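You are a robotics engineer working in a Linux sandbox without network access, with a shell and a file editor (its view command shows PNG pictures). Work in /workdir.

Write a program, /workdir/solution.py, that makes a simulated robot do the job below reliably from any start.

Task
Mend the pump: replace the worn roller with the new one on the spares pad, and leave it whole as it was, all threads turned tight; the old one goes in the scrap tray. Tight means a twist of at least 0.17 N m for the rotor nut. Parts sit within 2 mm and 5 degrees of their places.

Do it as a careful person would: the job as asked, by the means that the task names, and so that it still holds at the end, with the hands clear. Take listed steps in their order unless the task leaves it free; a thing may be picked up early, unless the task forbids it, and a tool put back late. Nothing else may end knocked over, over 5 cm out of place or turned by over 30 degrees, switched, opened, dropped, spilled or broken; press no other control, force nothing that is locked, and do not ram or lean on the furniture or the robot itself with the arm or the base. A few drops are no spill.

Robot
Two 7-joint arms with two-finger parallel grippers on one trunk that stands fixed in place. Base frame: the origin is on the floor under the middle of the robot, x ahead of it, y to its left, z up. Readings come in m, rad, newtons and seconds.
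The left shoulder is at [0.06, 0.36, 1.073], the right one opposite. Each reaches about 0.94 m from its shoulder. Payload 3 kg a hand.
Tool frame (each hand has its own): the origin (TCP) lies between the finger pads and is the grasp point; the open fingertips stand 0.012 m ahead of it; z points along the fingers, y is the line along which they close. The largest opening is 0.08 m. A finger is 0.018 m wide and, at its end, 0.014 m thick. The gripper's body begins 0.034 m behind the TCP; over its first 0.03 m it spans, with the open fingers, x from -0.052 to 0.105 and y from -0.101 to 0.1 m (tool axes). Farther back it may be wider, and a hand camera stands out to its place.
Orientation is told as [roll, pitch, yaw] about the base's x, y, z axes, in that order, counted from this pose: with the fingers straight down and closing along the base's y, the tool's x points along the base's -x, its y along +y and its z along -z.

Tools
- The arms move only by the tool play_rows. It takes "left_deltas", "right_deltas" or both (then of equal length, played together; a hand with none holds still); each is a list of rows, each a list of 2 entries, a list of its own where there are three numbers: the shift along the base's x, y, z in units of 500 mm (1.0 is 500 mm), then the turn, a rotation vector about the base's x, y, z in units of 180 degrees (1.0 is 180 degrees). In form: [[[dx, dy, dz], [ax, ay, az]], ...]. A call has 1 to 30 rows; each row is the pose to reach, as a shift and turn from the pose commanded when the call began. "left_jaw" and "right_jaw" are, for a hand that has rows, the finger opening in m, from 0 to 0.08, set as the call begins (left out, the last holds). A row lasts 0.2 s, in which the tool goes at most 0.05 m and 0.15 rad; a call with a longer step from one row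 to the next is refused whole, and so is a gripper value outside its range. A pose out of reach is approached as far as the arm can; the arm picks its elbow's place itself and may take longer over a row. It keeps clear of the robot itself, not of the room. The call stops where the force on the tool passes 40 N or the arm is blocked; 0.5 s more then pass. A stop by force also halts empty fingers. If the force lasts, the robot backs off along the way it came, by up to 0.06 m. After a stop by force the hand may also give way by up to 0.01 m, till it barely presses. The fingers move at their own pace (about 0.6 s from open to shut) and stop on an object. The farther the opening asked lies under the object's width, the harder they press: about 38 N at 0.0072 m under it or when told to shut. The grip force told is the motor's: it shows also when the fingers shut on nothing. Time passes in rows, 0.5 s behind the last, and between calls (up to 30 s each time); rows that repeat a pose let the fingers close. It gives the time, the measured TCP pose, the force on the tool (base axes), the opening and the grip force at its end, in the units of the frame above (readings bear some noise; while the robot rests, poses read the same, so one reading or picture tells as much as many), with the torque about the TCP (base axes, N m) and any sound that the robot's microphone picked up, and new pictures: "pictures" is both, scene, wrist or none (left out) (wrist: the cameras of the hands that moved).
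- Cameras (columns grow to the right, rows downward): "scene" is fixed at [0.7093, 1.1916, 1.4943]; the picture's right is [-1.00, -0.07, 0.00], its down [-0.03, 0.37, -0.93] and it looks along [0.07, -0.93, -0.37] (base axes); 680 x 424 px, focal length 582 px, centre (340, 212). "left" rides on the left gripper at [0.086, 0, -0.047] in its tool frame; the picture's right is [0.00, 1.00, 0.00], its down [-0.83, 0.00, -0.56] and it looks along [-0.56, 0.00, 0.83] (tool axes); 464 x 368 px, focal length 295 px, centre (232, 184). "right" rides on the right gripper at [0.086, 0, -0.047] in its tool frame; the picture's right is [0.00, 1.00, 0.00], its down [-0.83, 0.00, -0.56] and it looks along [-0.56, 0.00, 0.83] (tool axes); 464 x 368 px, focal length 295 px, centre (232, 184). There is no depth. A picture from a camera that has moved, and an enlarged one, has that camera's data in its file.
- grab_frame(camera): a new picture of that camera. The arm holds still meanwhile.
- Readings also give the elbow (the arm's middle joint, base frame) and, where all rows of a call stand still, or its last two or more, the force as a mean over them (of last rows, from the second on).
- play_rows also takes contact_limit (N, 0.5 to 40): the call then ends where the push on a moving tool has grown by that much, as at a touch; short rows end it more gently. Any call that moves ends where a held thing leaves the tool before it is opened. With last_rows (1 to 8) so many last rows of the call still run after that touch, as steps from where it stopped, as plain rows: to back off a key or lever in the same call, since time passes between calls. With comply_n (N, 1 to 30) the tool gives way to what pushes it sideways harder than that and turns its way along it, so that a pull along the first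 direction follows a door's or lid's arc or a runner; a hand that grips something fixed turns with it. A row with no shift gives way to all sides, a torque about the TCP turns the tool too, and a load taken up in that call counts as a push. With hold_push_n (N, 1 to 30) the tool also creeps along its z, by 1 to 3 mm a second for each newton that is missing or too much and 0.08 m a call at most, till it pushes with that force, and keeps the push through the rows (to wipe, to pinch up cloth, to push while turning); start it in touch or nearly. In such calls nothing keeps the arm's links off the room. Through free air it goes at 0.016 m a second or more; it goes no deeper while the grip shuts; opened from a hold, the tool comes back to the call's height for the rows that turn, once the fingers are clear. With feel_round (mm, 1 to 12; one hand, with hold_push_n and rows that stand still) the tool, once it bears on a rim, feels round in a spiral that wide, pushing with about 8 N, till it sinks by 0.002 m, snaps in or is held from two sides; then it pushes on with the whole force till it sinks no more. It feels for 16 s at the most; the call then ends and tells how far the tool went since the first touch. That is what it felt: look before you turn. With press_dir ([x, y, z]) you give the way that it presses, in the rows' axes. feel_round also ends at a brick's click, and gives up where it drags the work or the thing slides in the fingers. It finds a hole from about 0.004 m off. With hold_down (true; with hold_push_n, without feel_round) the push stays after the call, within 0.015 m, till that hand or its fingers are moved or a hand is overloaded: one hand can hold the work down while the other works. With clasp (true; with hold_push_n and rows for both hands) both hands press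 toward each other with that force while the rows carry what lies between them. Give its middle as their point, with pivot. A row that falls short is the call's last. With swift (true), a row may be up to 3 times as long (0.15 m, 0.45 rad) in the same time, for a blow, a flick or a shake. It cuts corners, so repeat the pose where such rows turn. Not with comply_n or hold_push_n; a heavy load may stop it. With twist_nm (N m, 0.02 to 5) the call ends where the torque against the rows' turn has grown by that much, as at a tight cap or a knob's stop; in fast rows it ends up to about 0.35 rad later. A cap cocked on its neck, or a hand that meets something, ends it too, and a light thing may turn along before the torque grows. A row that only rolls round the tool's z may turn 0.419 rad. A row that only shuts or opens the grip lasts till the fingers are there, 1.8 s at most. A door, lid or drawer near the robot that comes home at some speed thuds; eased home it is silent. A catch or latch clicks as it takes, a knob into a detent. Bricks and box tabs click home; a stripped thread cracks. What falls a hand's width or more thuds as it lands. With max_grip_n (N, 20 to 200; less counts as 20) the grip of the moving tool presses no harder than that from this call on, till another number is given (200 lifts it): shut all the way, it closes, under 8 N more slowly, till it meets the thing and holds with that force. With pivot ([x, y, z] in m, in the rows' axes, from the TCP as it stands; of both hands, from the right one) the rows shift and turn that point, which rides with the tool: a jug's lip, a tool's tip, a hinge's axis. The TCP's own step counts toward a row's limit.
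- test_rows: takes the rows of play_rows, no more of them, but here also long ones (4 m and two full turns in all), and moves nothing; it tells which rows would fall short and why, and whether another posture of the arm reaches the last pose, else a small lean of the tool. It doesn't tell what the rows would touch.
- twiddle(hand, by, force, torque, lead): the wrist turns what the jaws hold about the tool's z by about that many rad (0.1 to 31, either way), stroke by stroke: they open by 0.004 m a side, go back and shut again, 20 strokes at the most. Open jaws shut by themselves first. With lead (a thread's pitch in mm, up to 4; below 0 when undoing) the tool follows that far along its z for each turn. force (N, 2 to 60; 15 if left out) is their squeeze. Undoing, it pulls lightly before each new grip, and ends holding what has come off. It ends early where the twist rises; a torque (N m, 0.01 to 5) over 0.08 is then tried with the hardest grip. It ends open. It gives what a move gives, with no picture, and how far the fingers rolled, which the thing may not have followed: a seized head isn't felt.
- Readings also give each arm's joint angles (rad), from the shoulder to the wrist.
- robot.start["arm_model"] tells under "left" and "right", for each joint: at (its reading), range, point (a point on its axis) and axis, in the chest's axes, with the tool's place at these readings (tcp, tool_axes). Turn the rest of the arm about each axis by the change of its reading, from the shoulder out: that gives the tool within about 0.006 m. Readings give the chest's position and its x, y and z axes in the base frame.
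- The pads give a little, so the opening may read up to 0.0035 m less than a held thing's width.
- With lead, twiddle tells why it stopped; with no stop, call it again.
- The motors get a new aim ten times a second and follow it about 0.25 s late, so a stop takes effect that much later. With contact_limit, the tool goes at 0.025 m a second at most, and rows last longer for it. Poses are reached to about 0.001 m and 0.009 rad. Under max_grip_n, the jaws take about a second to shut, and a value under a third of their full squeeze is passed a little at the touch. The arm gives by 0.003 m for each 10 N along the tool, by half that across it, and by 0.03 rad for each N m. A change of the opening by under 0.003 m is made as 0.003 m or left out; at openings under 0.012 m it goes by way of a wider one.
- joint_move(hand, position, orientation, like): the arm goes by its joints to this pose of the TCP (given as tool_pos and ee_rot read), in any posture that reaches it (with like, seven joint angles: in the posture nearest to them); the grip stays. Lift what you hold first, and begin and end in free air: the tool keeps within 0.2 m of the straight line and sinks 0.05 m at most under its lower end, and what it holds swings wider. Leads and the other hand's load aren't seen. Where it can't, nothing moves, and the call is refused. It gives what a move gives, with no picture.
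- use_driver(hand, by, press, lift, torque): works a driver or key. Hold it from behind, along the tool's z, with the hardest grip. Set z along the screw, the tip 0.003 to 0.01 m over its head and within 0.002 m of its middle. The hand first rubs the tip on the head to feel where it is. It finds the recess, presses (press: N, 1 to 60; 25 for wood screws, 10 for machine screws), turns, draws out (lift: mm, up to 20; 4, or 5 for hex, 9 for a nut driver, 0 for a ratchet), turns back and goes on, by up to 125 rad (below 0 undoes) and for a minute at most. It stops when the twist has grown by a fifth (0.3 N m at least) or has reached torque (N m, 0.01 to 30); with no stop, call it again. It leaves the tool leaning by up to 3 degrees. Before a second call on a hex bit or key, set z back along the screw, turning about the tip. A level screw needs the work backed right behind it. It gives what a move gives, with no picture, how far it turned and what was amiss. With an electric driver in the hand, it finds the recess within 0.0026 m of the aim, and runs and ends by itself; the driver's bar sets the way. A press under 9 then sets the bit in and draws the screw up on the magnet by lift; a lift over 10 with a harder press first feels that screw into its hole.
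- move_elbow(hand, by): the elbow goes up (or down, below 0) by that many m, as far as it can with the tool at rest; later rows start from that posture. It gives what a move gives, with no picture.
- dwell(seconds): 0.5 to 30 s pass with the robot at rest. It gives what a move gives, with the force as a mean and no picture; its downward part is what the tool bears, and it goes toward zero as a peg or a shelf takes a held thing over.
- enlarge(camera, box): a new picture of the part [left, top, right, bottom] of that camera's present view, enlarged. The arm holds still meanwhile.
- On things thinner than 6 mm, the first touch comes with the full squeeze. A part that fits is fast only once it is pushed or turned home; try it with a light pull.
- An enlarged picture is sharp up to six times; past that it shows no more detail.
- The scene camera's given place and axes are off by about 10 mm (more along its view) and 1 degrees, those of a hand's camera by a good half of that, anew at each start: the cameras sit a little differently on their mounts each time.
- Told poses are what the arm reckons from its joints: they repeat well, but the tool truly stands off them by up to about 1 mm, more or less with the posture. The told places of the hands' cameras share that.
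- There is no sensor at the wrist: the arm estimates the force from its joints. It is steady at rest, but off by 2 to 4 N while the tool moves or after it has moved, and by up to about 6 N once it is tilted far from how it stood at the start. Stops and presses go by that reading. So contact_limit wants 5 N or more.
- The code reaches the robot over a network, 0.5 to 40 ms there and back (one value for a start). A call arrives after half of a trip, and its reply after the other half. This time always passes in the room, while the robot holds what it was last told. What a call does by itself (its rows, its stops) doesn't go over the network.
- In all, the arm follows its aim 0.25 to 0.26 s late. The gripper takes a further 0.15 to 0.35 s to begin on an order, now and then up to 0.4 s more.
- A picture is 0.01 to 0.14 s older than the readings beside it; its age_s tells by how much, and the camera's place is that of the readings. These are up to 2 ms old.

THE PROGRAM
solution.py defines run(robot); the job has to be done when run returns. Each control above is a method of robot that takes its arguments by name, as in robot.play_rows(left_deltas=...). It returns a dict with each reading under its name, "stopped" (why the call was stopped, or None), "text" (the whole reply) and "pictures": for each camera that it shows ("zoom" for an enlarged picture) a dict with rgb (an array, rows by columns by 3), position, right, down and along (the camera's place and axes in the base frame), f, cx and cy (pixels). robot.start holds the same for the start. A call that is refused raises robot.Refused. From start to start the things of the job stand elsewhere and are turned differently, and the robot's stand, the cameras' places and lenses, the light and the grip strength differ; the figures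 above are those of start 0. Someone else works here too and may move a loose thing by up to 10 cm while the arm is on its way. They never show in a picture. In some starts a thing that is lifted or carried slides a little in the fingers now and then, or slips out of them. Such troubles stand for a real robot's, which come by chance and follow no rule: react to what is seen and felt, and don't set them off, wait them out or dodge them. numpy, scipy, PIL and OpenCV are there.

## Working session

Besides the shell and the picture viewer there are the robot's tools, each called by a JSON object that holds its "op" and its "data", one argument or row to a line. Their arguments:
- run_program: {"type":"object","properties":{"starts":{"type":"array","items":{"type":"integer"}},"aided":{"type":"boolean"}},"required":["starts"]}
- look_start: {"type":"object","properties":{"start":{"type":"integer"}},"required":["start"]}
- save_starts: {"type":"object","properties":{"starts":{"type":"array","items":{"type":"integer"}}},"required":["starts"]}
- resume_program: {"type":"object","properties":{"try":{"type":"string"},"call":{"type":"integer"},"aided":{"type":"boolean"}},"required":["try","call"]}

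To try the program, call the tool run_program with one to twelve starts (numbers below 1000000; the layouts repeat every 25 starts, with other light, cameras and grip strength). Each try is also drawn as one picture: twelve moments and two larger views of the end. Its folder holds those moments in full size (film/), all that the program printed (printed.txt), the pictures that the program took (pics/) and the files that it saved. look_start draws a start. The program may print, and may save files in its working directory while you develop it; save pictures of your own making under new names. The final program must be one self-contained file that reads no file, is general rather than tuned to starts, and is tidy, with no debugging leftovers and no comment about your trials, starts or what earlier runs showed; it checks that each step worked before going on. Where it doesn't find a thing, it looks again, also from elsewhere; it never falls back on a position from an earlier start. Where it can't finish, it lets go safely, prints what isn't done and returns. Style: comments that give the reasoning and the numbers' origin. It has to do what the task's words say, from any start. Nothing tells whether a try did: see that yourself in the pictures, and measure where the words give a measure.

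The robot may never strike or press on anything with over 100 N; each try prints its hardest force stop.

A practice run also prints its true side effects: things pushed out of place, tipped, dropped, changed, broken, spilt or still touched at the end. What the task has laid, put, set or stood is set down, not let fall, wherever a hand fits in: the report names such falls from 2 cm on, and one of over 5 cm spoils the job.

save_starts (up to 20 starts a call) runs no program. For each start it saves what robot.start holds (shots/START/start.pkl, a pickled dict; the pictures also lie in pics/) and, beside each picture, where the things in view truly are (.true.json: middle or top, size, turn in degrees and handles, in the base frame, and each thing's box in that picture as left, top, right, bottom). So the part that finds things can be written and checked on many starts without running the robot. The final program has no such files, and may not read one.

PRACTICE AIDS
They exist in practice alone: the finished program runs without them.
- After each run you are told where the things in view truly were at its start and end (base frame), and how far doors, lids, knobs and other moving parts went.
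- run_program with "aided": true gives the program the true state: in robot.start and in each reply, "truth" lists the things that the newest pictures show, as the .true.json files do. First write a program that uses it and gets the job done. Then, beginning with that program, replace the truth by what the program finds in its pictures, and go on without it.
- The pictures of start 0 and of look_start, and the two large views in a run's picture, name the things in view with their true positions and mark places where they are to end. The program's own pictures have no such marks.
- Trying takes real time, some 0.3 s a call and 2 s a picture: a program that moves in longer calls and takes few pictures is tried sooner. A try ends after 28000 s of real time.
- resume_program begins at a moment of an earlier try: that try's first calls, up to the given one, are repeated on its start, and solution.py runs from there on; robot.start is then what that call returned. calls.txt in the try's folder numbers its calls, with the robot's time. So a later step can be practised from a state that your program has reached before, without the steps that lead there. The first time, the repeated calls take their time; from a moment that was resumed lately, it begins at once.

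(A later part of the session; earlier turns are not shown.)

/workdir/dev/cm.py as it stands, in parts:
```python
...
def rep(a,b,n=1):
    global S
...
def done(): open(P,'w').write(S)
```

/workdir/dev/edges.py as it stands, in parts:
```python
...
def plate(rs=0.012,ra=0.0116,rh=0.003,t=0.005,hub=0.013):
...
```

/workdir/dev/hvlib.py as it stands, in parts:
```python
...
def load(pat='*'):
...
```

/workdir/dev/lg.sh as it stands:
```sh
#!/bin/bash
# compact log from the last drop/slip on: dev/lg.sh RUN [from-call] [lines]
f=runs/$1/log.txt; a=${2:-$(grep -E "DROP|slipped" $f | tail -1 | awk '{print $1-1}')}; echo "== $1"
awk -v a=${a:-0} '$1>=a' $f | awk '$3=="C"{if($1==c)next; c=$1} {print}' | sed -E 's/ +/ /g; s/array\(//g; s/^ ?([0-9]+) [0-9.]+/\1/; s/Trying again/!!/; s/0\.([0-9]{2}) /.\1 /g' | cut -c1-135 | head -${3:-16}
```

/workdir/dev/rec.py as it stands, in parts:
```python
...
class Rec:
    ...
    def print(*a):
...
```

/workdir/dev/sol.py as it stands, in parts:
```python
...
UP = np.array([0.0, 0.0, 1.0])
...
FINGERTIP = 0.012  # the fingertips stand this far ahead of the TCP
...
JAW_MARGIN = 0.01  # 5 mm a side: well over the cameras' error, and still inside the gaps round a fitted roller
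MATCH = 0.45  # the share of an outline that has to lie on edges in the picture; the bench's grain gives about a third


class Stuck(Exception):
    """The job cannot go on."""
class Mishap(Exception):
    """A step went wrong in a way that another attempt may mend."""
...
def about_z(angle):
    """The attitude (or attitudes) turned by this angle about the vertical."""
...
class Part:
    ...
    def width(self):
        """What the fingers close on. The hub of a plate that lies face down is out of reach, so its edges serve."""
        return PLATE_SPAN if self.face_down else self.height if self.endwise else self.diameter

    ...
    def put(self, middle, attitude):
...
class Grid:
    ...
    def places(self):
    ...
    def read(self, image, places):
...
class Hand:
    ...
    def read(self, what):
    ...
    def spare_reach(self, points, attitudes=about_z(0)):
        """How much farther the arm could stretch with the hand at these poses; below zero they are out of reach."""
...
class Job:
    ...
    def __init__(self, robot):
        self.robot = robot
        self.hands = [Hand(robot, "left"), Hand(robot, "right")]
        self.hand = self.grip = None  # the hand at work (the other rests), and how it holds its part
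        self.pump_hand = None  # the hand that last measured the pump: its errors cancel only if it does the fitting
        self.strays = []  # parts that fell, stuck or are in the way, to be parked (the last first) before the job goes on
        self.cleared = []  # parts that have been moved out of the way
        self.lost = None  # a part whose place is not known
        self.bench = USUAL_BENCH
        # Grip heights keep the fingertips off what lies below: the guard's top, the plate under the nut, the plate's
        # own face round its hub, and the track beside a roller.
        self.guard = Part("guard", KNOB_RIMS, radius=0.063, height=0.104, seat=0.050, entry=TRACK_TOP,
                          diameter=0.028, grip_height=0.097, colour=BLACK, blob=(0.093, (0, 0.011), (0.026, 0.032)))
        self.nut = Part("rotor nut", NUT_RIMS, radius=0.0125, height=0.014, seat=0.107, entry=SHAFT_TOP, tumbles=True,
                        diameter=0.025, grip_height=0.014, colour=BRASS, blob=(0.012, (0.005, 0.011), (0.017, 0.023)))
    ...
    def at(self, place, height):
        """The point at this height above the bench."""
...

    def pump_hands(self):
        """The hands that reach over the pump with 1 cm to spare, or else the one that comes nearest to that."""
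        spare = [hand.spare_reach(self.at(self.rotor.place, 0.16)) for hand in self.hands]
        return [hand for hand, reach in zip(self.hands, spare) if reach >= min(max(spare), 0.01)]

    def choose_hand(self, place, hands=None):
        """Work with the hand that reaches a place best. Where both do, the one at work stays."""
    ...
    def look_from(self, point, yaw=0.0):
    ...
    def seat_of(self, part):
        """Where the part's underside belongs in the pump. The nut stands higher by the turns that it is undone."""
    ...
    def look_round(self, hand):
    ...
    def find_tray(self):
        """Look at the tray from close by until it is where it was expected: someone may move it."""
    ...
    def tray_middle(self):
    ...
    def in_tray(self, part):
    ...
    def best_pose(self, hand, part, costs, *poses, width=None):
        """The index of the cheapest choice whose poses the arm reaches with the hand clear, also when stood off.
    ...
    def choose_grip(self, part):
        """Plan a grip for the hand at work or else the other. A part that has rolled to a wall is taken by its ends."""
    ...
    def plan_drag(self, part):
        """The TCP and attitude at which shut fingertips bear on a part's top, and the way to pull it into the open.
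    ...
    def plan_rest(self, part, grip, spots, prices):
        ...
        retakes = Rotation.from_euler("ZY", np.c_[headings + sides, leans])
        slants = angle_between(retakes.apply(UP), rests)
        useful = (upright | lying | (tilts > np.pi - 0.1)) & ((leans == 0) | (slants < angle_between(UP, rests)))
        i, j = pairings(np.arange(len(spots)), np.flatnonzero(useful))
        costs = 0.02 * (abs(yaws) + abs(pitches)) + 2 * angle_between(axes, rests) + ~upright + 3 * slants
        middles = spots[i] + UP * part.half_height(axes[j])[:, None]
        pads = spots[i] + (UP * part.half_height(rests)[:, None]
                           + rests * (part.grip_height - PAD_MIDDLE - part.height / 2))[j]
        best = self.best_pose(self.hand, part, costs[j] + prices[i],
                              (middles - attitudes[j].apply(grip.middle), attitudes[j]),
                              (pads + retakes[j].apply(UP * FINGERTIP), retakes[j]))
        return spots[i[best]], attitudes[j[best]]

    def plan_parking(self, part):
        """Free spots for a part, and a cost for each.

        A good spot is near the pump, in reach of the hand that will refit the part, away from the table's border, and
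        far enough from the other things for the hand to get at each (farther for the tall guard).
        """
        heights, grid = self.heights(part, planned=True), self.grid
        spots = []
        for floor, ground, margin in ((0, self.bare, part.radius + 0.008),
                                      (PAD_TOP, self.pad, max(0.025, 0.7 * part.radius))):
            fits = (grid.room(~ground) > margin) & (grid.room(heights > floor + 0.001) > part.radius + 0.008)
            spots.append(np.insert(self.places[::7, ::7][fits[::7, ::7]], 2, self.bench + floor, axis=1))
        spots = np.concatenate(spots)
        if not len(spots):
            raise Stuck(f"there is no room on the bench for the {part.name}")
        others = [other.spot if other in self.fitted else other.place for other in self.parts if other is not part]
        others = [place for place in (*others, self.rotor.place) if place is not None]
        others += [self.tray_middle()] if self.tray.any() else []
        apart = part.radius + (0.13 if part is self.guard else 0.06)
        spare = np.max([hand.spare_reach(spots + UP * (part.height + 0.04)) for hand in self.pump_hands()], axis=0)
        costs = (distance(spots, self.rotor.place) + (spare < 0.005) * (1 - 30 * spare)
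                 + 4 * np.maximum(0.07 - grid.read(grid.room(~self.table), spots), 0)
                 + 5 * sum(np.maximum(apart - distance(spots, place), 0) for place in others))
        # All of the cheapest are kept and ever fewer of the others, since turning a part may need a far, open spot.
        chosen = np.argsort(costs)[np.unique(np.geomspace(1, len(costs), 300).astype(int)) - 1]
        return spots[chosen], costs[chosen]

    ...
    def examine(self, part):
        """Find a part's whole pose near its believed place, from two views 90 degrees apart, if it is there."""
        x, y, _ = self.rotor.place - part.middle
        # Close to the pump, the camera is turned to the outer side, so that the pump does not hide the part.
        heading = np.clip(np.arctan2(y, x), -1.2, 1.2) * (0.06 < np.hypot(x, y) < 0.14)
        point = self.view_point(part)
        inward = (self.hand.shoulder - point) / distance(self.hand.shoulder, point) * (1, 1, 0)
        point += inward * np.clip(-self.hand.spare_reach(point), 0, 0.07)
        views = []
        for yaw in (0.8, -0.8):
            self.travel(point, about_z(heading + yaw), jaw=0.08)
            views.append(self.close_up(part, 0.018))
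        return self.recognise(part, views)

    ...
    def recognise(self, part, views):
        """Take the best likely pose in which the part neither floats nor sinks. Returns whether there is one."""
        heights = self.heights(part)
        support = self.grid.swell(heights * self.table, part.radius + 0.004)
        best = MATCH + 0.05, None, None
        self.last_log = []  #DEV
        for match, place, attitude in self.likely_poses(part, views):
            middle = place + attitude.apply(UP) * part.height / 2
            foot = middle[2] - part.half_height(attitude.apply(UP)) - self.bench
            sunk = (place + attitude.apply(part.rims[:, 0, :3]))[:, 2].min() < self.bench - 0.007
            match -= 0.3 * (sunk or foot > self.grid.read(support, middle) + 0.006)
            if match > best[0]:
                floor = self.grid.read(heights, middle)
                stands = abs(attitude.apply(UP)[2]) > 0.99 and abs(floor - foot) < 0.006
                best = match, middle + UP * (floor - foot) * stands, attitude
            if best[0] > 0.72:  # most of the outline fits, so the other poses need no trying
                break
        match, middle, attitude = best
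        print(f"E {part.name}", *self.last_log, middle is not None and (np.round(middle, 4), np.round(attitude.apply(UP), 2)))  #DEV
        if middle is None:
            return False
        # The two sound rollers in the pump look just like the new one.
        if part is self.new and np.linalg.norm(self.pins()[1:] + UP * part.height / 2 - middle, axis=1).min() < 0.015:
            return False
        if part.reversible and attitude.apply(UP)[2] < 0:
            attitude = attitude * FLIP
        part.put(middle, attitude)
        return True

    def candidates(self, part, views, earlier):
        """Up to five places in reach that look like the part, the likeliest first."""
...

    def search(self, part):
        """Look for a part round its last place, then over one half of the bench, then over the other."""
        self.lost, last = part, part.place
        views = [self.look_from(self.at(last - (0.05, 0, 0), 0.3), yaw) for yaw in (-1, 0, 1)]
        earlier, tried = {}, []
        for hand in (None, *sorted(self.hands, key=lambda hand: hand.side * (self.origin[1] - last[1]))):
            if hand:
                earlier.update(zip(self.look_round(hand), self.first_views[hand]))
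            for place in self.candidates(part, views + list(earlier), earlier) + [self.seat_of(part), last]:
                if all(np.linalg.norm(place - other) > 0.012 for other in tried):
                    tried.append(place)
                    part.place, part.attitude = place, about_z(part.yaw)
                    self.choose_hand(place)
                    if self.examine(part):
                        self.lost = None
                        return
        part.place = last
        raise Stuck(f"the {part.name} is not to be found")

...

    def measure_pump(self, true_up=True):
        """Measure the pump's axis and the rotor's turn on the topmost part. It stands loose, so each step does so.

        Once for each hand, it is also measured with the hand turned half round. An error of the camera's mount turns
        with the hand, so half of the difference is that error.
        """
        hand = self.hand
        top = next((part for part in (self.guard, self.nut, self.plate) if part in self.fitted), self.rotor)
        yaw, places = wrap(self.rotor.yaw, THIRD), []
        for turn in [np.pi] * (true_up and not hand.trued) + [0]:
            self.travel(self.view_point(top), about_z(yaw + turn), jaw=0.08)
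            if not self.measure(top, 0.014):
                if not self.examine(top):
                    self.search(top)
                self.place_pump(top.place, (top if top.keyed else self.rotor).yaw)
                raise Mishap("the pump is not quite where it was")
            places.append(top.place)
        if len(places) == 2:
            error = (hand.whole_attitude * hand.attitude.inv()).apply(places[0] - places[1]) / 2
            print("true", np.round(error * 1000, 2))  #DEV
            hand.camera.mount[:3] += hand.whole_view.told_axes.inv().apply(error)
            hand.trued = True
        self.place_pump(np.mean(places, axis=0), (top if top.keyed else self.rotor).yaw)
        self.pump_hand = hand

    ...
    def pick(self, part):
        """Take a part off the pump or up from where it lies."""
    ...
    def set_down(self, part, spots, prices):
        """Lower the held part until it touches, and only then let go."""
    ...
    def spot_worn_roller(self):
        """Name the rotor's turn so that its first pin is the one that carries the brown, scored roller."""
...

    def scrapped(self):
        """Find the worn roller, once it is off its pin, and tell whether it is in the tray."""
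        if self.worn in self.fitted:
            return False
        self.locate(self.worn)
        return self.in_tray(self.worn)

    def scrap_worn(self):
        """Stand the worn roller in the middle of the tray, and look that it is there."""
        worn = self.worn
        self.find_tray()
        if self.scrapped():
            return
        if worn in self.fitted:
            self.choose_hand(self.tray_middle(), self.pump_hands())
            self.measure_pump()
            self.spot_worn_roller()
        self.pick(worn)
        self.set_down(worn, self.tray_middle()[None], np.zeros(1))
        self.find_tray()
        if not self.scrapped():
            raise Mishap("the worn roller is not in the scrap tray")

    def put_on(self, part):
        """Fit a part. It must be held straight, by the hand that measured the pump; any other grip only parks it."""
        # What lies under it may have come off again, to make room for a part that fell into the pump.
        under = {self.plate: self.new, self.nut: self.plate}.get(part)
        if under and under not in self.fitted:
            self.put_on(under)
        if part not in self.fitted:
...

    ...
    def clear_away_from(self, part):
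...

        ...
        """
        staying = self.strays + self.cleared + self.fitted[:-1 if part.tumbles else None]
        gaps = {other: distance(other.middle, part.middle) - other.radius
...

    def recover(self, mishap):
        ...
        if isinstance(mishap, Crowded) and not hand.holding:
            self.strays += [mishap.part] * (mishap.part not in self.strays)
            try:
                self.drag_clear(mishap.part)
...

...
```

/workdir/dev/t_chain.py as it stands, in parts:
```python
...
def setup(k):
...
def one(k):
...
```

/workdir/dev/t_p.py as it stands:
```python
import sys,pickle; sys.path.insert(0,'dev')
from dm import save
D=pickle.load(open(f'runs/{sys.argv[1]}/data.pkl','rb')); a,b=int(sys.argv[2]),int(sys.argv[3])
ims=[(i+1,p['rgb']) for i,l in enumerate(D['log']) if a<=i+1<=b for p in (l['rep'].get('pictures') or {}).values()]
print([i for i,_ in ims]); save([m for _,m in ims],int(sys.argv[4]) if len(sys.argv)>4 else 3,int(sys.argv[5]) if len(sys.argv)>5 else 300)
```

View /workdir/dev/m.png

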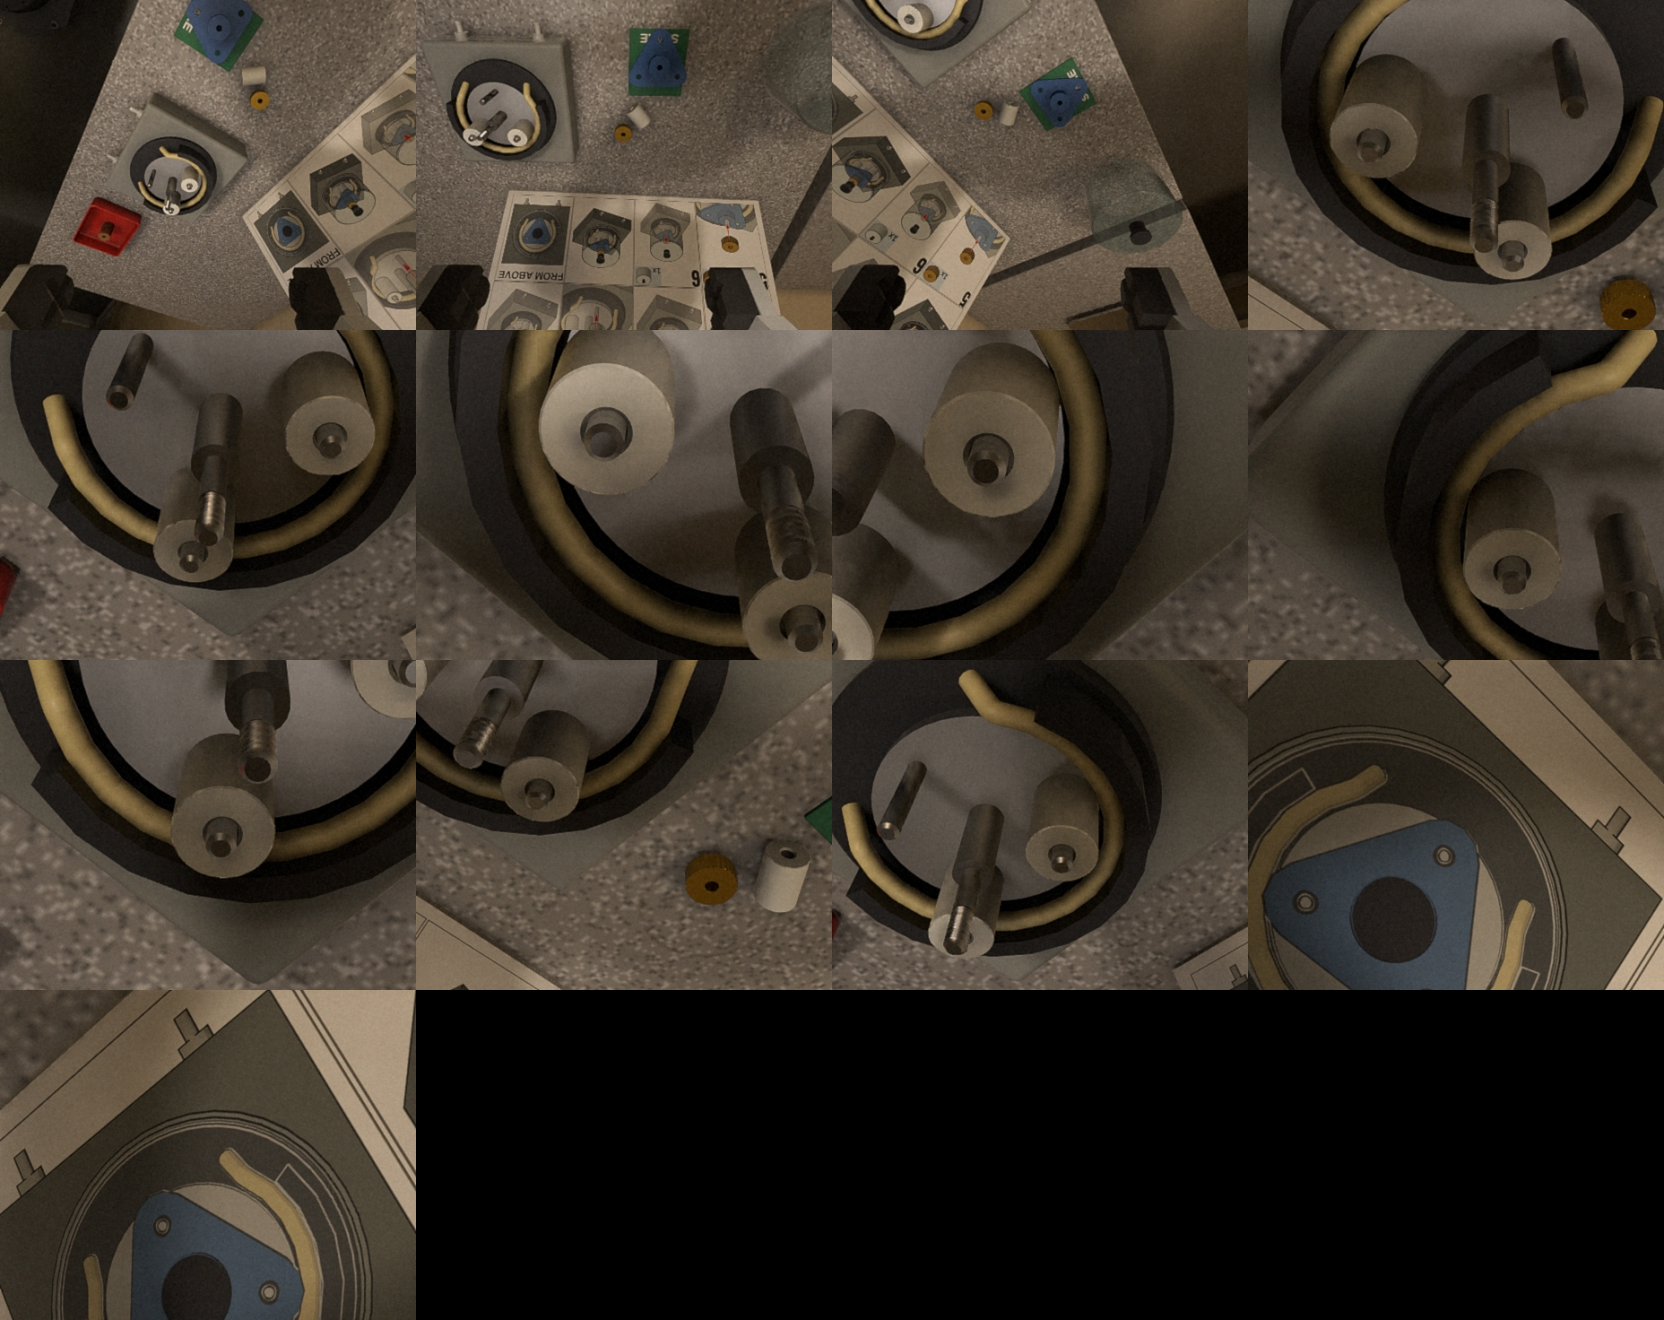

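```bash
cd /workdir; cat > dev/t_ms.py <<'E'
import glob,re,numpy as np,collections
R=collections.defaultdict(list)
for f in sorted(glob.glob('runs/0[34]*/log.txt')):
    if int(f[5:8])<36: continue
    L=open(f).read().split('\n')
    for i,l in enumerate(L[:-1]):
        m=re.match(r'\s*(\d+)\s+[\d.]+ E ([a-z ]+?) ([\d:/ -]+) \(array\(\[(.*?)\]',l)
        t=re.search(r'true \[(.*?)\] tilt (\d+)',L[i+1])
        if m and t:
            ms=[max(int(x.split(':')[0]) for x in g.split('/'))-6*(k>0) for k,g in enumerate(m[3].split())]
            d=np.linalg.norm(np.array(eval(m[4]))[:2]-np.array(eval(t[1]))[:2])
            if m[2]=='new roller' and abs(eval(m[4])[2]-0.946)<0.004 and d>0.008: continue
            R[m[2],d<0.008].append((max(ms),f[5:17],m[1]))
for k in sorted(R):
    v=sorted(R[k]); a=[x[0] for x in v]
    print(k,len(a),np.percentile(a,[0,5,10,25,50]) if k[1] else v[-8:])
E
python3 dev/t_ms.py; dev/lg.sh 047_start262 255 45
```

```text
('guard', np.True_) 46 [70.   75.25 76.5  78.   81.  ]
('new roller', np.False_) 3 [(51, '047_start262', '288'), (52, '047_start264', '257'), (53, '047_start262', '269')]
('new roller', np.True_) 70 [51.  58.  62.9 78.  85. ]
('rotor nut', np.True_) 81 [55. 64. 72. 85. 92.]
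('rotor plate', np.False_) 12 [(87, '040_start227', '275'), (87, '040_start227', '321'), (87, '040_start227', '369'), (87, '040_start227', '393'), (87, '040_start228', '236'), (87, '042_start227', '27'), (88, '040_start227', '416'), (88, '040_start227', '506')]
('rotor plate', np.True_) 74 [64.   72.3  77.3  82.25 86.  ]
('worn roller', np.True_) 63 [66.  79.3 83.4 90.  94. ]
== 047_start262
256 E new roller 39:5 40:8 29:12 35:11 30:2 37:10 False
256 true [0.633, 0.012, 0.88] tilt 90 yaw -124.0 REJECTED
260 E new roller 34:7 63:21 62:21 63:21 44:17 63:21 ([0.6349, 0.0117, 0.8812]), [ 0.83, -0.52, 0.19]))
260 true [0.633, 0.012, 0.88] tilt 90 yaw -124.0 ok
260 !!: there is no room for the hand at the new roller.
260 P new roller [0.631 0.018 0.906] [-60. 2. 0.] [0.605 0.049 0.906] [-60. 2. 0.] [.58 .08 0.906] [-60. 2. 0.] cost -1.94 -1.84
264 D [-51. 61. 0.] [-51. 61. -17.] None
269 E new roller 47:4 49:13 58:13 59:14 43:8 53:13 ([0.5952, 0.0825, 0.887 ]), [ 0.9 , -0.01, 0.43]))
269 true [0.616, 0.034, 0.881] tilt 90 yaw -117.0 ok
269 P new roller [0.606 0.084 0.897] [-20. 32. -20.] cost 1.19 1.19
272 M new roller [0.5876 0.0786 0.881 ] d[ 5. -4.] yaw 0.245 q0.23
272 !!: the new roller is no longer where it was.
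277 E new roller 36:14 43:15 56:15 49:16 53:11 54:16 False
277 true [0.616, 0.034, 0.881] tilt 90 yaw -117.0 REJECTED
284 C new roller [0.622 0.093 .87 ] 0.18
288 E new roller 35:15 57:17 21:13 43:16 38:16 51:15 ([0.6253, 0.0984, 0.8849]), [-0.04, -0.98, 0.17]))
288 true [0.616, 0.034, 0.881] tilt 90 yaw -117.0 ok
288 P new roller [0.624 0.087 0.892] [-80. 39. 15.] cost 1.38 1.78
291 M new roller [0.6266 0.1146 0.8825] d[0.8 2.4] yaw 0.269 q0.46
296 gap 0.0 33.9
297 !!: the fingers missed the new roller.
302 E new roller 43:17 45:19 1:18 31:14 35:21 44:16 False
302 true [0.616, 0.034, 0.881] tilt 90 yaw -117.0 REJECTED
309 C new roller [ 0.687 -0.033 0.965] 0.23
313 E new roller 28:10 40:13 26:11 42:12 35:12 39:11 False
313 true [0.616, 0.034, 0.881] tilt 90 yaw -117.0 REJECTED
319 E new roller 29:10 44:15 42:13 41:13 33:14 36:14 False
319 true [0.616, 0.034, 0.881] tilt 90 yaw -117.0 REJECTED
323 E new roller 33:13 45:18 0:20 42:13 25:17 35:15 False
323 true [0.616, 0.034, 0.881] tilt 90 yaw -117.0 REJECTED
327 E new roller 33:16 39:19 36:14 31:16 46:16 30:13 False
327 true [0.616, 0.034, 0.881] tilt 90 yaw -117.0 REJECTED
331 E new roller 17:6 36:11 10:9 20:6 29:7 26:5 False
331 true [0.616, 0.034, 0.881] tilt 90 yaw -117.0 REJECTED
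335 E new roller 34:9 28:11 25:10 25:10 33:11 37:9 False
335 true [0.616, 0.034, 0.881] tilt 90 yaw -117.0 REJECTED
339 E new roller 34:14 43:17 8:20 41:15 54:19 42:17 False
339 true [0.616, 0.034, 0.881] tilt 90 yaw -117.0 REJECTED
361 C new roller [0.732 0.087 .87 ] 0.82
365 E new roller 31:6 44:4 31:11 36:11 43:3 27:10 False
365 true [0.616, 0.034, 0.881] tilt 90 yaw -117.0 REJECTED
369 E new roller 24:4 63:21 69:21 24:8 61:21 69:21 ([0.6169, 0.0342, 0.8835]), [ 0.89, -0.46, 0.05]))
369 true [0.616, 0.034, 0.881] tilt 90 yaw -117.0 ok
369 P new roller [.62 0.033 .89 ] [-27. -18. -3.] cost 1.90 2.00
372 M new roller [0.6014 0.0408 0.8828] d[-3.1 0.2] yaw -0.396 q0.59
```

```bash
cd /workdir; python3 dev/t_p.py 047_start262 256 292 4 300; grep -B3 -A3 FEEL runs/047_start26[267]/log.txt | cut -c14-260
```

```text
[256, 258, 260, 267, 269, 272, 275, 277, 280, 282, 284, 286, 288, 291]
t262/log.txt-434 838.0 P new roller [0.593 0.046 0.897] [0. 0. 0.] cost 0.28 0.28
t262/log.txt-437 848.5 M new roller [0.593  0.0453 0.8698] d[ 0.2 -0.5] yaw 2.857 q0.60
t262/log.txt-448 867.3 L new roller 33.5 33.4
t262/log.txt:449 871.7 FEEL stopped in row 8 (right hand): it sank and bears again, or is held from two sides; the commanded pose is now the measured one [ 7.34632911e-04 -1.45418244e-03 -1.11022302e-16]
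t262/log.txt-455 882.0 G new roller 0.9608 None
t262/log.txt-459 884.9 M rotor [ 0.7031 -0.0788  0.9328] d[ 1.3 -1.2] yaw 0.005 q0.94
t262/log.txt-460 884.9 M new roller [ 0.6749 -0.0787  0.9328] d[-0.2  0.3] yaw 0.005 q0.59

t266/log.txt-308 568.0 P new roller [0.641 0.268 0.898] [-70.   0.   0.] cost 0.30 0.30
t266/log.txt-311 574.1 M new roller [0.6404 0.2702 0.8705] d[-0.8  2.3] yaw -1.180 q0.91
t266/log.txt-320 592.9 L new roller 33.4 32.9
t266/log.txt:321 596.5 FEEL stopped in row 8 (left hand): it sank and bears again, or is held from two sides; the commanded pose is now the measured one [-0.0013217   0.00113355  0.0006    ]
t266/log.txt-327 607.2 G new roller 0.9614 None
t266/log.txt-331 610.2 M rotor [0.7022 0.0192 0.9335] d[-0.1  0.4] yaw 0.001 q0.92
t266/log.txt-332 610.2 M new roller [0.6736 0.0192 0.9335] d[-0.6  0.1] yaw 0.001 q0.66

t267/log.txt-281 507.7 P new roller [0.631 0.127 0.897] [-60.   0.   0.] cost 0.30 0.30
t267/log.txt-284 514.1 M new roller [0.6302 0.1271 0.8704] d[-0.4  0.2] yaw -2.406 q0.73
t267/log.txt-293 531.9 L new roller 32.1 31.8
t267/log.txt:294 535.5 FEEL stopped in row 8 (left hand): it sank and bears again, or is held from two sides; the commanded pose is now the measured one [-0.00132975  0.00047894 -0.0002    ]
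t267/log.txt-300 545.9 G new roller 0.9615 None
t267/log.txt-304 548.8 M rotor [0.7034 0.0197 0.9334] d[0.1 0.1] yaw 0.013 q0.81
t267/log.txt-305 548.8 M new roller [0.6752 0.0197 0.9334] d[-0.2  0.3] yaw 0.013 q0.65
```

View /workdir/dev/m.png

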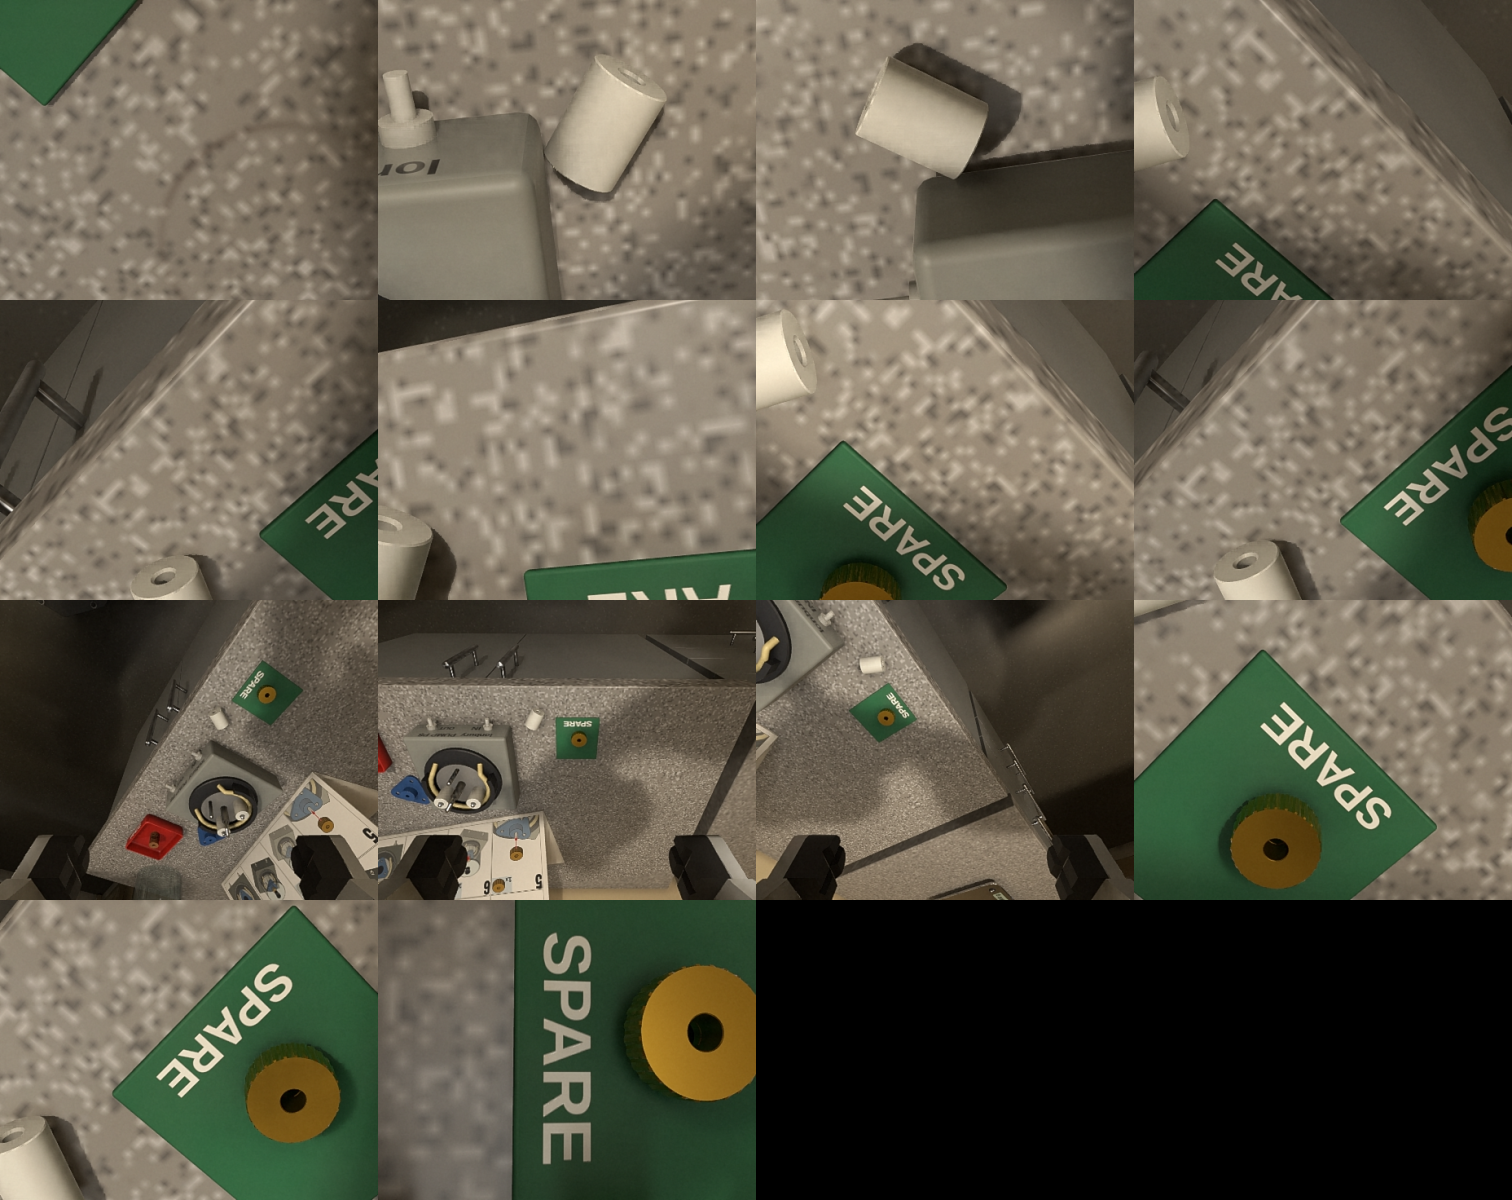

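```bash
cd /workdir; cp dev/sol.py dev/sol_c2.py; cat > /tmp/e.py <<'E'
exec(open('/workdir/dev/cm.py').read())
rep('''MATCH = 0.45  # the share of an outline that has to lie on edges in the picture; the bench's grain gives about a third
''','''MATCH = 0.45  # the share of an outline that has to lie on edges in the picture; the bench's grain gives about a third
SURE_MATCH = 0.57  # a share that neither the grain nor the leaflet's drawings give, however the outline is turned
''')
rep('''        """What the fingers close on. The hub of a plate that lies face down is out of reach, so its edges serve."""
''','''        """What the fingers close on. A plate that lies face down hides its hub, so it is taken by its edges."""
''')
rep('''        self.strays = []  # parts that fell, stuck or are in the way, to be parked (the last first) before the job goes on
''','''        self.strays = []  # parts that fell, stuck or are in the way: they are parked, the last first, before going on
''')
# no second grip for the worn roller
rep('''        best = self.best_pose(self.hand, part, costs[j] + prices[i],
                              (middles - attitudes[j].apply(grip.middle), attitudes[j]),
                              (pads + retakes[j].apply(UP * FINGERTIP), retakes[j]))
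''','''        poses = [(middles - attitudes[j].apply(grip.middle), attitudes[j])]
        if part is not self.worn:  # that one need not be turned further
            poses.append((pads + retakes[j].apply(UP * FINGERTIP), retakes[j]))
        best = self.best_pose(self.hand, part, costs[j] + prices[i], *poses)
''')
rep('''        A good spot is near the pump, in reach of the hand that will refit the part, away from the table's border, and
        far enough from the other things for the hand to get at each (farther for the tall guard).
''','''        A good spot is near the pump, in reach of the hand that will take the part on from there, away from the table's
        border, and far enough from the other things for the hand to get at each (farther for the tall guard).
''')
rep('''        spare = np.max([hand.spare_reach(spots + UP * (part.height + 0.04)) for hand in self.pump_hands()], axis=0)
''','''        hands = self.hands_at(self.tray_middle() if part is self.worn and self.tray.any() else self.rotor.place)
        spare = np.max([hand.spare_reach(spots + UP * (part.height + 0.04)) for hand in hands], axis=0)
''')
rep('''    def pump_hands(self):
        """The hands that reach over the pump with 1 cm to spare, or else the one that comes nearest to that."""
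        spare = [hand.spare_reach(self.at(self.rotor.place, 0.16)) for hand in self.hands]
''','''    def hands_at(self, place):
        """The hands that reach over a place with 1 cm to spare, or else the one that comes nearest to that."""
        spare = [hand.spare_reach(self.at(place, 0.16)) for hand in self.hands]
''')
rep('self.pump_hands()','self.hands_at(self.rotor.place)',3)
# examine gives its match
rep('''        """Find a part's whole pose near its believed place, from two views 90 degrees apart, if it is there."""''',
    '''        """Find a part's whole pose near its believed place, from two views 90 degrees apart. Returns the match."""''')
rep('''        """Take the best likely pose in which the part neither floats nor sinks. Returns whether there is one."""''',
    '''        """Take the best likely pose in which the part neither floats nor sinks. Returns its match, or zero."""''')
rep('''        if middle is None:
            return False
''','''        if middle is None:
            return 0
''')
rep('''axis=1).min() < 0.015:
            return False
''','''axis=1).min() < 0.015:
            return 0
''')
rep('''        part.put(middle, attitude)
        return True
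''','''        part.put(middle, attitude)
        return match
''')
a=S.index('    def search(self, part):'); b=S.index('    def measure_pump(')
S=S[:a]+'''    def places_to_try(self, part):
        """Yield places that look like the part: round its last place, then on one half of the bench, then the other."""
        last, earlier, tried = part.place, {}, []
        views = [self.look_from(self.at(last - (0.05, 0, 0), 0.3), yaw) for yaw in (-1, 0, 1)]
        for hand in (None, *sorted(self.hands, key=lambda hand: hand.side * (self.origin[1] - last[1]))):
            if hand:
                earlier.update(zip(self.look_round(hand), self.first_views[hand]))
            for place in self.candidates(part, views + list(earlier), earlier) + [self.seat_of(part), last]:
                if all(np.linalg.norm(place - other) > 0.012 for other in tried):
                    tried.append(place)
                    yield place

    def search(self, part):
        """Look for a part until it is found for sure. A poorer match is taken only if nothing better turns up."""
        self.lost, best = part, (0, part.place, part.attitude)
        for place in self.places_to_try(part):
            part.place, part.attitude = place, about_z(part.yaw)
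            self.choose_hand(place)
            best = max(best, (self.examine(part), part.place, part.attitude), key=lambda find: find[0])
            if best[0] > SURE_MATCH:
                break
        match, part.place, part.attitude = best
        if not match:
            raise Stuck(f"the {part.name} is not to be found")
        self.lost = None
        self.choose_hand(part.place)

    def locate(self, part):
        """Find a loose part: where it is believed to be, or else anywhere."""
        # By leaning the hand, an arm gains about 7 cm of reach; only beyond that is the other one called.
        if self.hand.spare_reach(part.place + UP * part.grip_height) < -0.07:
            self.choose_hand(part.place)
        if part is self.lost or self.examine(part) <= SURE_MATCH:
            self.search(part)

'''+S[b:]
a=S.index('    def scrapped(self):'); b=S.index('    def put_on(')
S=S[:a]+'''    def scrap_worn(self):
        """Stand the worn roller in the middle of the tray, and look that it is there."""
        worn = self.worn
        self.find_tray()
        if worn in self.fitted:
            self.choose_hand(self.tray_middle(), self.hands_at(self.rotor.place))
            self.measure_pump()
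            self.spot_worn_roller()
        try:
            self.pick(worn)
        except Crowded:
            if self.in_tray(worn):
                return  # it has slipped into a corner of the tray where no finger fits, and may stay there
            raise
        self.set_down(worn, self.tray_middle()[None], np.zeros(1))
        self.find_tray()
        self.locate(worn)
        if not self.in_tray(worn):
            raise Mishap("the worn roller is not in the scrap tray")

'''+S[b:]
rep('''            self.strays += [mishap.part] * (mishap.part not in self.strays)
''','')
rep('''        staying = self.strays + self.cleared''','''        self.strays += [part] * (part not in self.strays)
        staying = self.strays + self.cleared''')
done()
E
python3 /tmp/e.py; grep -n "pump_hands" dev/*.py | cut -c1-80; awk 'length>120 && !/#DEV/' dev/sol.py; cat dev/t_tray.py | head -30; cat dev/jl.py; cat dev/t_chain.py
```

```text
dev/final_v1.py:814:    def pump_hands(self):
dev/final_v1.py:1083:        spare = np.max([hand.spare_reach(spots + UP * (part
dev/final_v1.py:1502:            self.choose_hand(self.rotor.place, self.pump_ha
dev/final_v1.py:1519:            self.choose_hand(self.tray_middle(), self.pump_
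dev/final_v1.py:1531:            self.choose_hand(part.place, self.pump_hands())
dev/sol_a.py:613:    def pump_hands(self):
dev/sol_a.py:810:                 + 1.0 * (np.max([hand.spare_reach(spots + UP *
dev/sol_a.py:1160:            self.choose_hand(self.rotor.place, self.pump_hands
dev/sol_a.py:1175:            self.choose_hand(self.tray_middle(), self.pump_han
dev/sol_a.py:1186:            self.choose_hand(part.place, self.pump_hands())
dev/sol_b.py:616:    def pump_hands(self):
dev/sol_b.py:813:                 + 1.0 * (np.max([hand.spare_reach(spots + UP *
dev/sol_b.py:1173:            self.choose_hand(self.rotor.place, self.pump_hands
dev/sol_b.py:1188:            self.choose_hand(self.tray_middle(), self.pump_han
dev/sol_b.py:1199:            self.choose_hand(part.place, self.pump_hands())
dev/sol_buried.py:652:    def pump_hands(self):
dev/sol_buried.py:867:        spare = np.max([hand.spare_reach(spots + UP * (par
dev/sol_buried.py:1248:            self.choose_hand(self.rotor.place, self.pump_
dev/sol_buried.py:1263:            self.choose_hand(self.tray_middle(), self.pum
dev/sol_buried.py:1276:            self.choose_hand(part.place, self.pump_hands(
dev/sol_c1.py:813:    def pump_hands(self):
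dev/sol_c1.py:1086:        spare = np.max([hand.spare_reach(spots + UP * (part.h
dev/sol_c1.py:1528:            self.choose_hand(self.rotor.place, self.pump_hand
dev/sol_c1.py:1546:            self.choose_hand(self.tray_middle(), self.pump_ha
dev/sol_c1.py:1560:            self.choose_hand(part.place, self.pump_hands())
dev/sol_c2.py:822:    def pump_hands(self):
dev/sol_c2.py:1160:        spare = np.max([hand.spare_reach(spots + UP * (part.h
dev/sol_c2.py:1592:            self.choose_hand(self.rotor.place, self.pump_hand
dev/sol_c2.py:1619:            self.choose_hand(self.tray_middle(), self.pump_ha
dev/sol_c2.py:1635:            self.choose_hand(part.place, self.pump_hands())
dev/sol_plain.py:648:    def pump_hands(self):
dev/sol_plain.py:863:        spare = np.max([hand.spare_reach(spots + UP * (part
dev/sol_plain.py:1240:            self.choose_hand(self.rotor.place, self.pump_h
dev/sol_plain.py:1255:            self.choose_hand(self.tray_middle(), self.pump
dev/sol_plain.py:1266:            self.choose_hand(part.place, self.pump_hands()
dev/sol_v1.py:814:    def pump_hands(self):
dev/sol_v1.py:1085:        spare = np.max([hand.spare_reach(spots + UP * (part.h
dev/sol_v1.py:1517:            self.choose_hand(self.rotor.place, self.pump_hand
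dev/sol_v1.py:1535:            self.choose_hand(self.tray_middle(), self.pump_ha
dev/sol_v1.py:1547:            self.choose_hand(part.place, self.pump_hands())
import sys,pickle,glob,numpy as np; sys.path.insert(0,'dev')
import sol
for r in sorted(glob.glob('runs/02[56]_*/data.pkl')):
    D=pickle.load(open(r,'rb')); L=D['log']
    G=[l for l in L if l['call']=='grab_frame' and 'worn' in l['tag']][:2]
    T=[t for l in G for t in l['rep']['truth'] if t['name']=='scrap tray'][0]; V=[]
    for l in G:
        c=sol.Camera(); c.mount=l['mount']; c.white=l['white']; V.append(sol.View(list(l['rep']['pictures'].values())[0],c))
    g=sol.Grid((0.75,0),(0.56,1.1),0.0012); P=g.places(); o=[]
    for lo in (0.72,):
        m=sol.coloured_patch(V,g,0.885,((lo,9),(-0.25,0.7),(-9,9))); p=P[m]-T['centre'][:2]
        o.append('%3d %3d %3d %3d'%tuple(np.r_[p.min(0),p.max(0)][[0,2,1,3]]*1000))
    print(r[-12:-9],' | '.join(o))
import pickle,types,sys,numpy as np,glob
def module(path):
    m=types.ModuleType('m'+str(abs(hash(path)))); sys.modules[m.__name__]=m; exec(open(path).read(),m.__dict__); m.print=lambda *a:None; return m
def job(m,f):
    d=pickle.load(open(f,'rb')); R=types.SimpleNamespace(start=d['start'])
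    J=m.Job(R); J.bench=d['bench']; J.origin=d['origin']; J.place_pump(d['pump'],0.0)
    g=m.Grid((0,0),(1,1),1); g.cell,g.corner,g.shape=d['grid']; J.grid=g; J.places=g.places()
    for k,v in d['layers'].items(): setattr(J,k,v)
    J.new.place=d['new']; J.hand=[h for h in J.hands if h.name==d['hand']][0]
    return J,d
FILES=sorted(glob.glob('/workdir/dev/js/*.pk'))
"""offline: ideal-physics chain from a fallen part to a straight grip; map of outcomes"""
import os; os.environ['OMP_NUM_THREADS']=os.environ['OPENBLAS_NUM_THREADS']='1'
import sys,time,cv2; sys.path.insert(0,'/workdir/dev'); from jl import *
m=module('dev/sol.py'); Rot=m.Rotation; UP=m.UP
m.Job.use=lambda s,h:setattr(s,'hand',h)
VERB=0
def hold(J,part):
    if part in J.fitted: J.grip=m.Grip(UP*(part.height/2-part.grip_height),m.about_z(0)); J.fitted.remove(part)
    else:
        if J.hand.spare_reach(part.place+UP*part.grip_height)<-0.07: J.choose_hand(part.place)
        pt,a=J.choose_grip(part); J.grip=m.Grip(a.inv().apply(part.middle-pt),a.inv()*part.attitude)
def park(J,part):
    sp,a=J.plan_rest(part,J.grip,*J.plan_parking(part)); e=part.endwise; part.endwise=False; part.spot=None
    ax=(a*J.grip.attitude).apply(UP); az=abs(ax[2]) if part.reversible else ax[2]
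    r=m.about_z(0) if az>0.7 else m.FLIP if az<-0.7 else Rot.from_euler('ZY',(np.arctan2(ax[1],ax[0]),np.pi/2))
    part.put(sp+UP*part.half_height(r.apply(UP)),r); return ('e' if e else '')+('U' if az>0.7 else 'D' if az<-0.7 else 'L')
def chain(J,part,hand0,full):
    s=''; J.strays=stack=[part]; J.cleared=[]
    for n in range(12):
        p=stack[-1]
        try: hold(J,p)
        except m.Crowded:
            try:
                J.choose_hand(p.place); _,_,way=J.plan_drag(p); p.place=p.place+way; s+='>'+(str(np.round(way[:2]*1000).astype(int)) if VERB else '')
            except m.Crowded:
                try: J.clear_away_from(p); s+='['+stack[-1].name[:1]+stack[-1].name[-2:]+']'
                except m.Stuck: return s+'!',False
            continue
        if p is part and (not full or J.grip.straight and J.hand is hand0): return s+('e' if p.endwise else '')+('' if J.hand is hand0 else 'o'),True
        try: s+=park(J,p)
        except m.Crowded: return s+'!rest',False
        if p is not part: stack.pop()
        else: J.hand=hand0
    return s,False
def setup(k):
    J,d=job(m,FILES[k])
    for p in (J.guard,J.plate,J.nut): p.spot=J.plan_rest(p,m.Grip(UP*(p.height/2-p.grip_height),m.about_z(0)),*J.plan_parking(p))[0]
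    J.guard.place=J.guard.spot; J.guard.spot=None; J.fitted.remove(J.guard); J.fitted.remove(J.nut); J.nut.spot=None
    return J
def one(k):
    import copy
    J=setup(k); rng=np.random.default_rng(k); hand0=J.hand; part=J.nut; state=[(p.place,p.attitude,p.spot) for p in J.parts]; fitted=list(J.fitted)
    H=J.heights(part); im=cv2.cvtColor(np.uint8(np.clip(255-H*1500,60,255)),cv2.COLOR_GRAY2RGB); im[J.bare&(H<0.001)]=(235,245,235)
    ok=J.table&(m.distance(J.places,J.rotor.place)<0.25)&(J.grid.room(H>0.004)>0.014); C=np.argwhere(ok); out=[]
    for c in C[rng.integers(len(C),size=N)]:
        for p,(a,b,s) in zip(J.parts,state): p.place,p.attitude,p.spot,p.endwise=a,b,s,False
        J.fitted=list(fitted); J.hand=hand0
        kind=rng.choice(['down','side','up']); hd=rng.uniform(-3.14,3.14)
        att=m.about_z(hd)*Rot.from_euler('y',dict(down=np.pi,side=np.pi/2,up=0)[kind]); part.put(J.at(J.grid.place(c),H[tuple(c)]+part.half_height(att.apply(UP))),att)
        t=time.time(); s,good=chain(J,part,hand0,FULL); out.append((kind,s,good,time.time()-t))
        col=(255,0,0) if not good else (200,0,200) if '[' in s else (255,140,0) if '>' in s else (0,0,255) if s and not FULL else (0,160,0)
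        p=(int(c[1]),int(c[0]))
        if kind=='side': cv2.line(im,p,(int(c[1]+14*np.sin(hd)),int(c[0]+14*np.cos(hd))),col,2)
        cv2.circle(im,p,6,col,-1 if kind!='down' else 2)
    im=np.ascontiguousarray(im[::-1,::-1]); cv2.putText(im,f'{FILES[k][-6:-3]} {hand0.name} {J.rotor.place[:2].round(2)}',(5,20),0,0.6,(255,255,0),2)
    return cv2.resize(im,None,fx=0.75,fy=0.75,interpolation=cv2.INTER_AREA)[:300],out
if __name__=='__main__':
    N,FULL=int(sys.argv[1]),int(sys.argv[2])
    from multiprocessing import Pool; from collections import Counter
    with Pool(2) as P: R=P.map(one,[int(a) for a in sys.argv[3:]],chunksize=1)
    ims=[r[0] for r in R]; O=sum((r[1] for r in R),[])
    cv2.imwrite('dev/m.png',np.vstack([np.hstack(ims[i:i+2]) for i in range(0,len(ims),2)])[...,::-1])
    print('good',Counter(s for _,s,g,_ in O if g).most_common()); print('bad',[(k[0],s[:30]) for k,s,g,_ in O if not g]); print('max t',max(o[3] for o in O))
```

```bash
cd /workdir; cat > /tmp/t.py <<'E'
import sys; sys.path.insert(0,'/workdir/dev'); from t_chain import *
for k in (1,5,9):
    J=setup(k); rng=np.random.default_rng(k); p=J.worn; J.fitted=[]; J.plate.place=J.plate.spot; J.nut.place=J.at(J.origin+(0,0.3,0),0)
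    T=J.places[J.tray]; c=J.tray_middle(); print('tray',(T.min(0)-c[:2]).round(3),(T.max(0)-c[:2]).round(3),c.round(3)); o=[]
    for name,d,hd in [('mid',(0,0),0.5),('wall-x',(-0.0315,0),1.57),('wall+x',(0.0315,0),1.57),('wall-y',(0,-0.0415),0),('wall+y',(0,0.0415),0),('skew',(0.026,0.01),1.2),('corner',(0.0315,0.036),1.57),('end',(0.027,0),0)]:
        p.put(J.at(c+(*d,0),0.004+0.0105),Rot.from_euler('ZY',(hd,np.pi/2))); J.choose_hand(c)
        try: J.choose_grip(p); r='e' if p.endwise else 'ok'
        except m.Crowded:
            try: r='drag %s'%J.plan_drag(p)[2][:2].round(3)
            except m.Crowded: r='NO'
        o.append(name+':'+r)
    print(*o)
E
python3 /tmp/t.py; grep -h -A8 '"scrap tray"' shots/0/pics/*scene.true.json | tr -d ' \n' | cut -c1-300; python3 - <<'E'
import pickle
D=pickle.load(open('/workdir/runs/047_start262/data.pkl','rb'))
print([t for t in D['start']['truth'] if 'tray' in t['name']])
E
```

```text
tray [-0.047 -0.058] [0.047 0.057] [ 0.67  -0.178  0.874]
mid:ok wall-x:e wall+x:drag [-0.01  -0.028] wall-y:e wall+y:drag [-0.014 -0.005] skew:drag [-0.019 -0.023] corner:drag [-0.017 -0.047] end:drag [-0.028  0.01 ]
tray [-0.047 -0.057] [0.046 0.057] [ 0.669 -0.08   0.874]
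mid:ok wall-x:e wall+x:drag [-0.01  -0.028] wall-y:e wall+y:drag [ 0.014 -0.005] skew:drag [-0.019 -0.023] corner:drag [-0.017 -0.047] end:drag [-0.028  0.01 ]
tray [-0.047 -0.057] [0.048 0.058] [ 0.769 -0.079  0.875]
mid:ok wall-x:e wall+x:drag [-0.01  -0.028] wall-y:e wall+y:drag [-0.014 -0.005] skew:drag [-0.019 -0.023] corner:drag [-0.017 -0.047] end:drag [-0.028  0.01 ]
{"time_s":0.0,"things":[{"name":"roller","centre":[0.817,0.144,0.947],"size":[0.021,0.021,0.028],"yaw":-90.0,"tilt":0,"foot_top_z":[0.933,0.961],"box":[309,270,320,280]},{"name":"roller","centre":[0.817,0.096,0.947],"size":[0.021,0.021,0.028],"yaw":-90.0,"tilt":0,"foot_top_z":[0.933,0.961]},{"name":
[]
```

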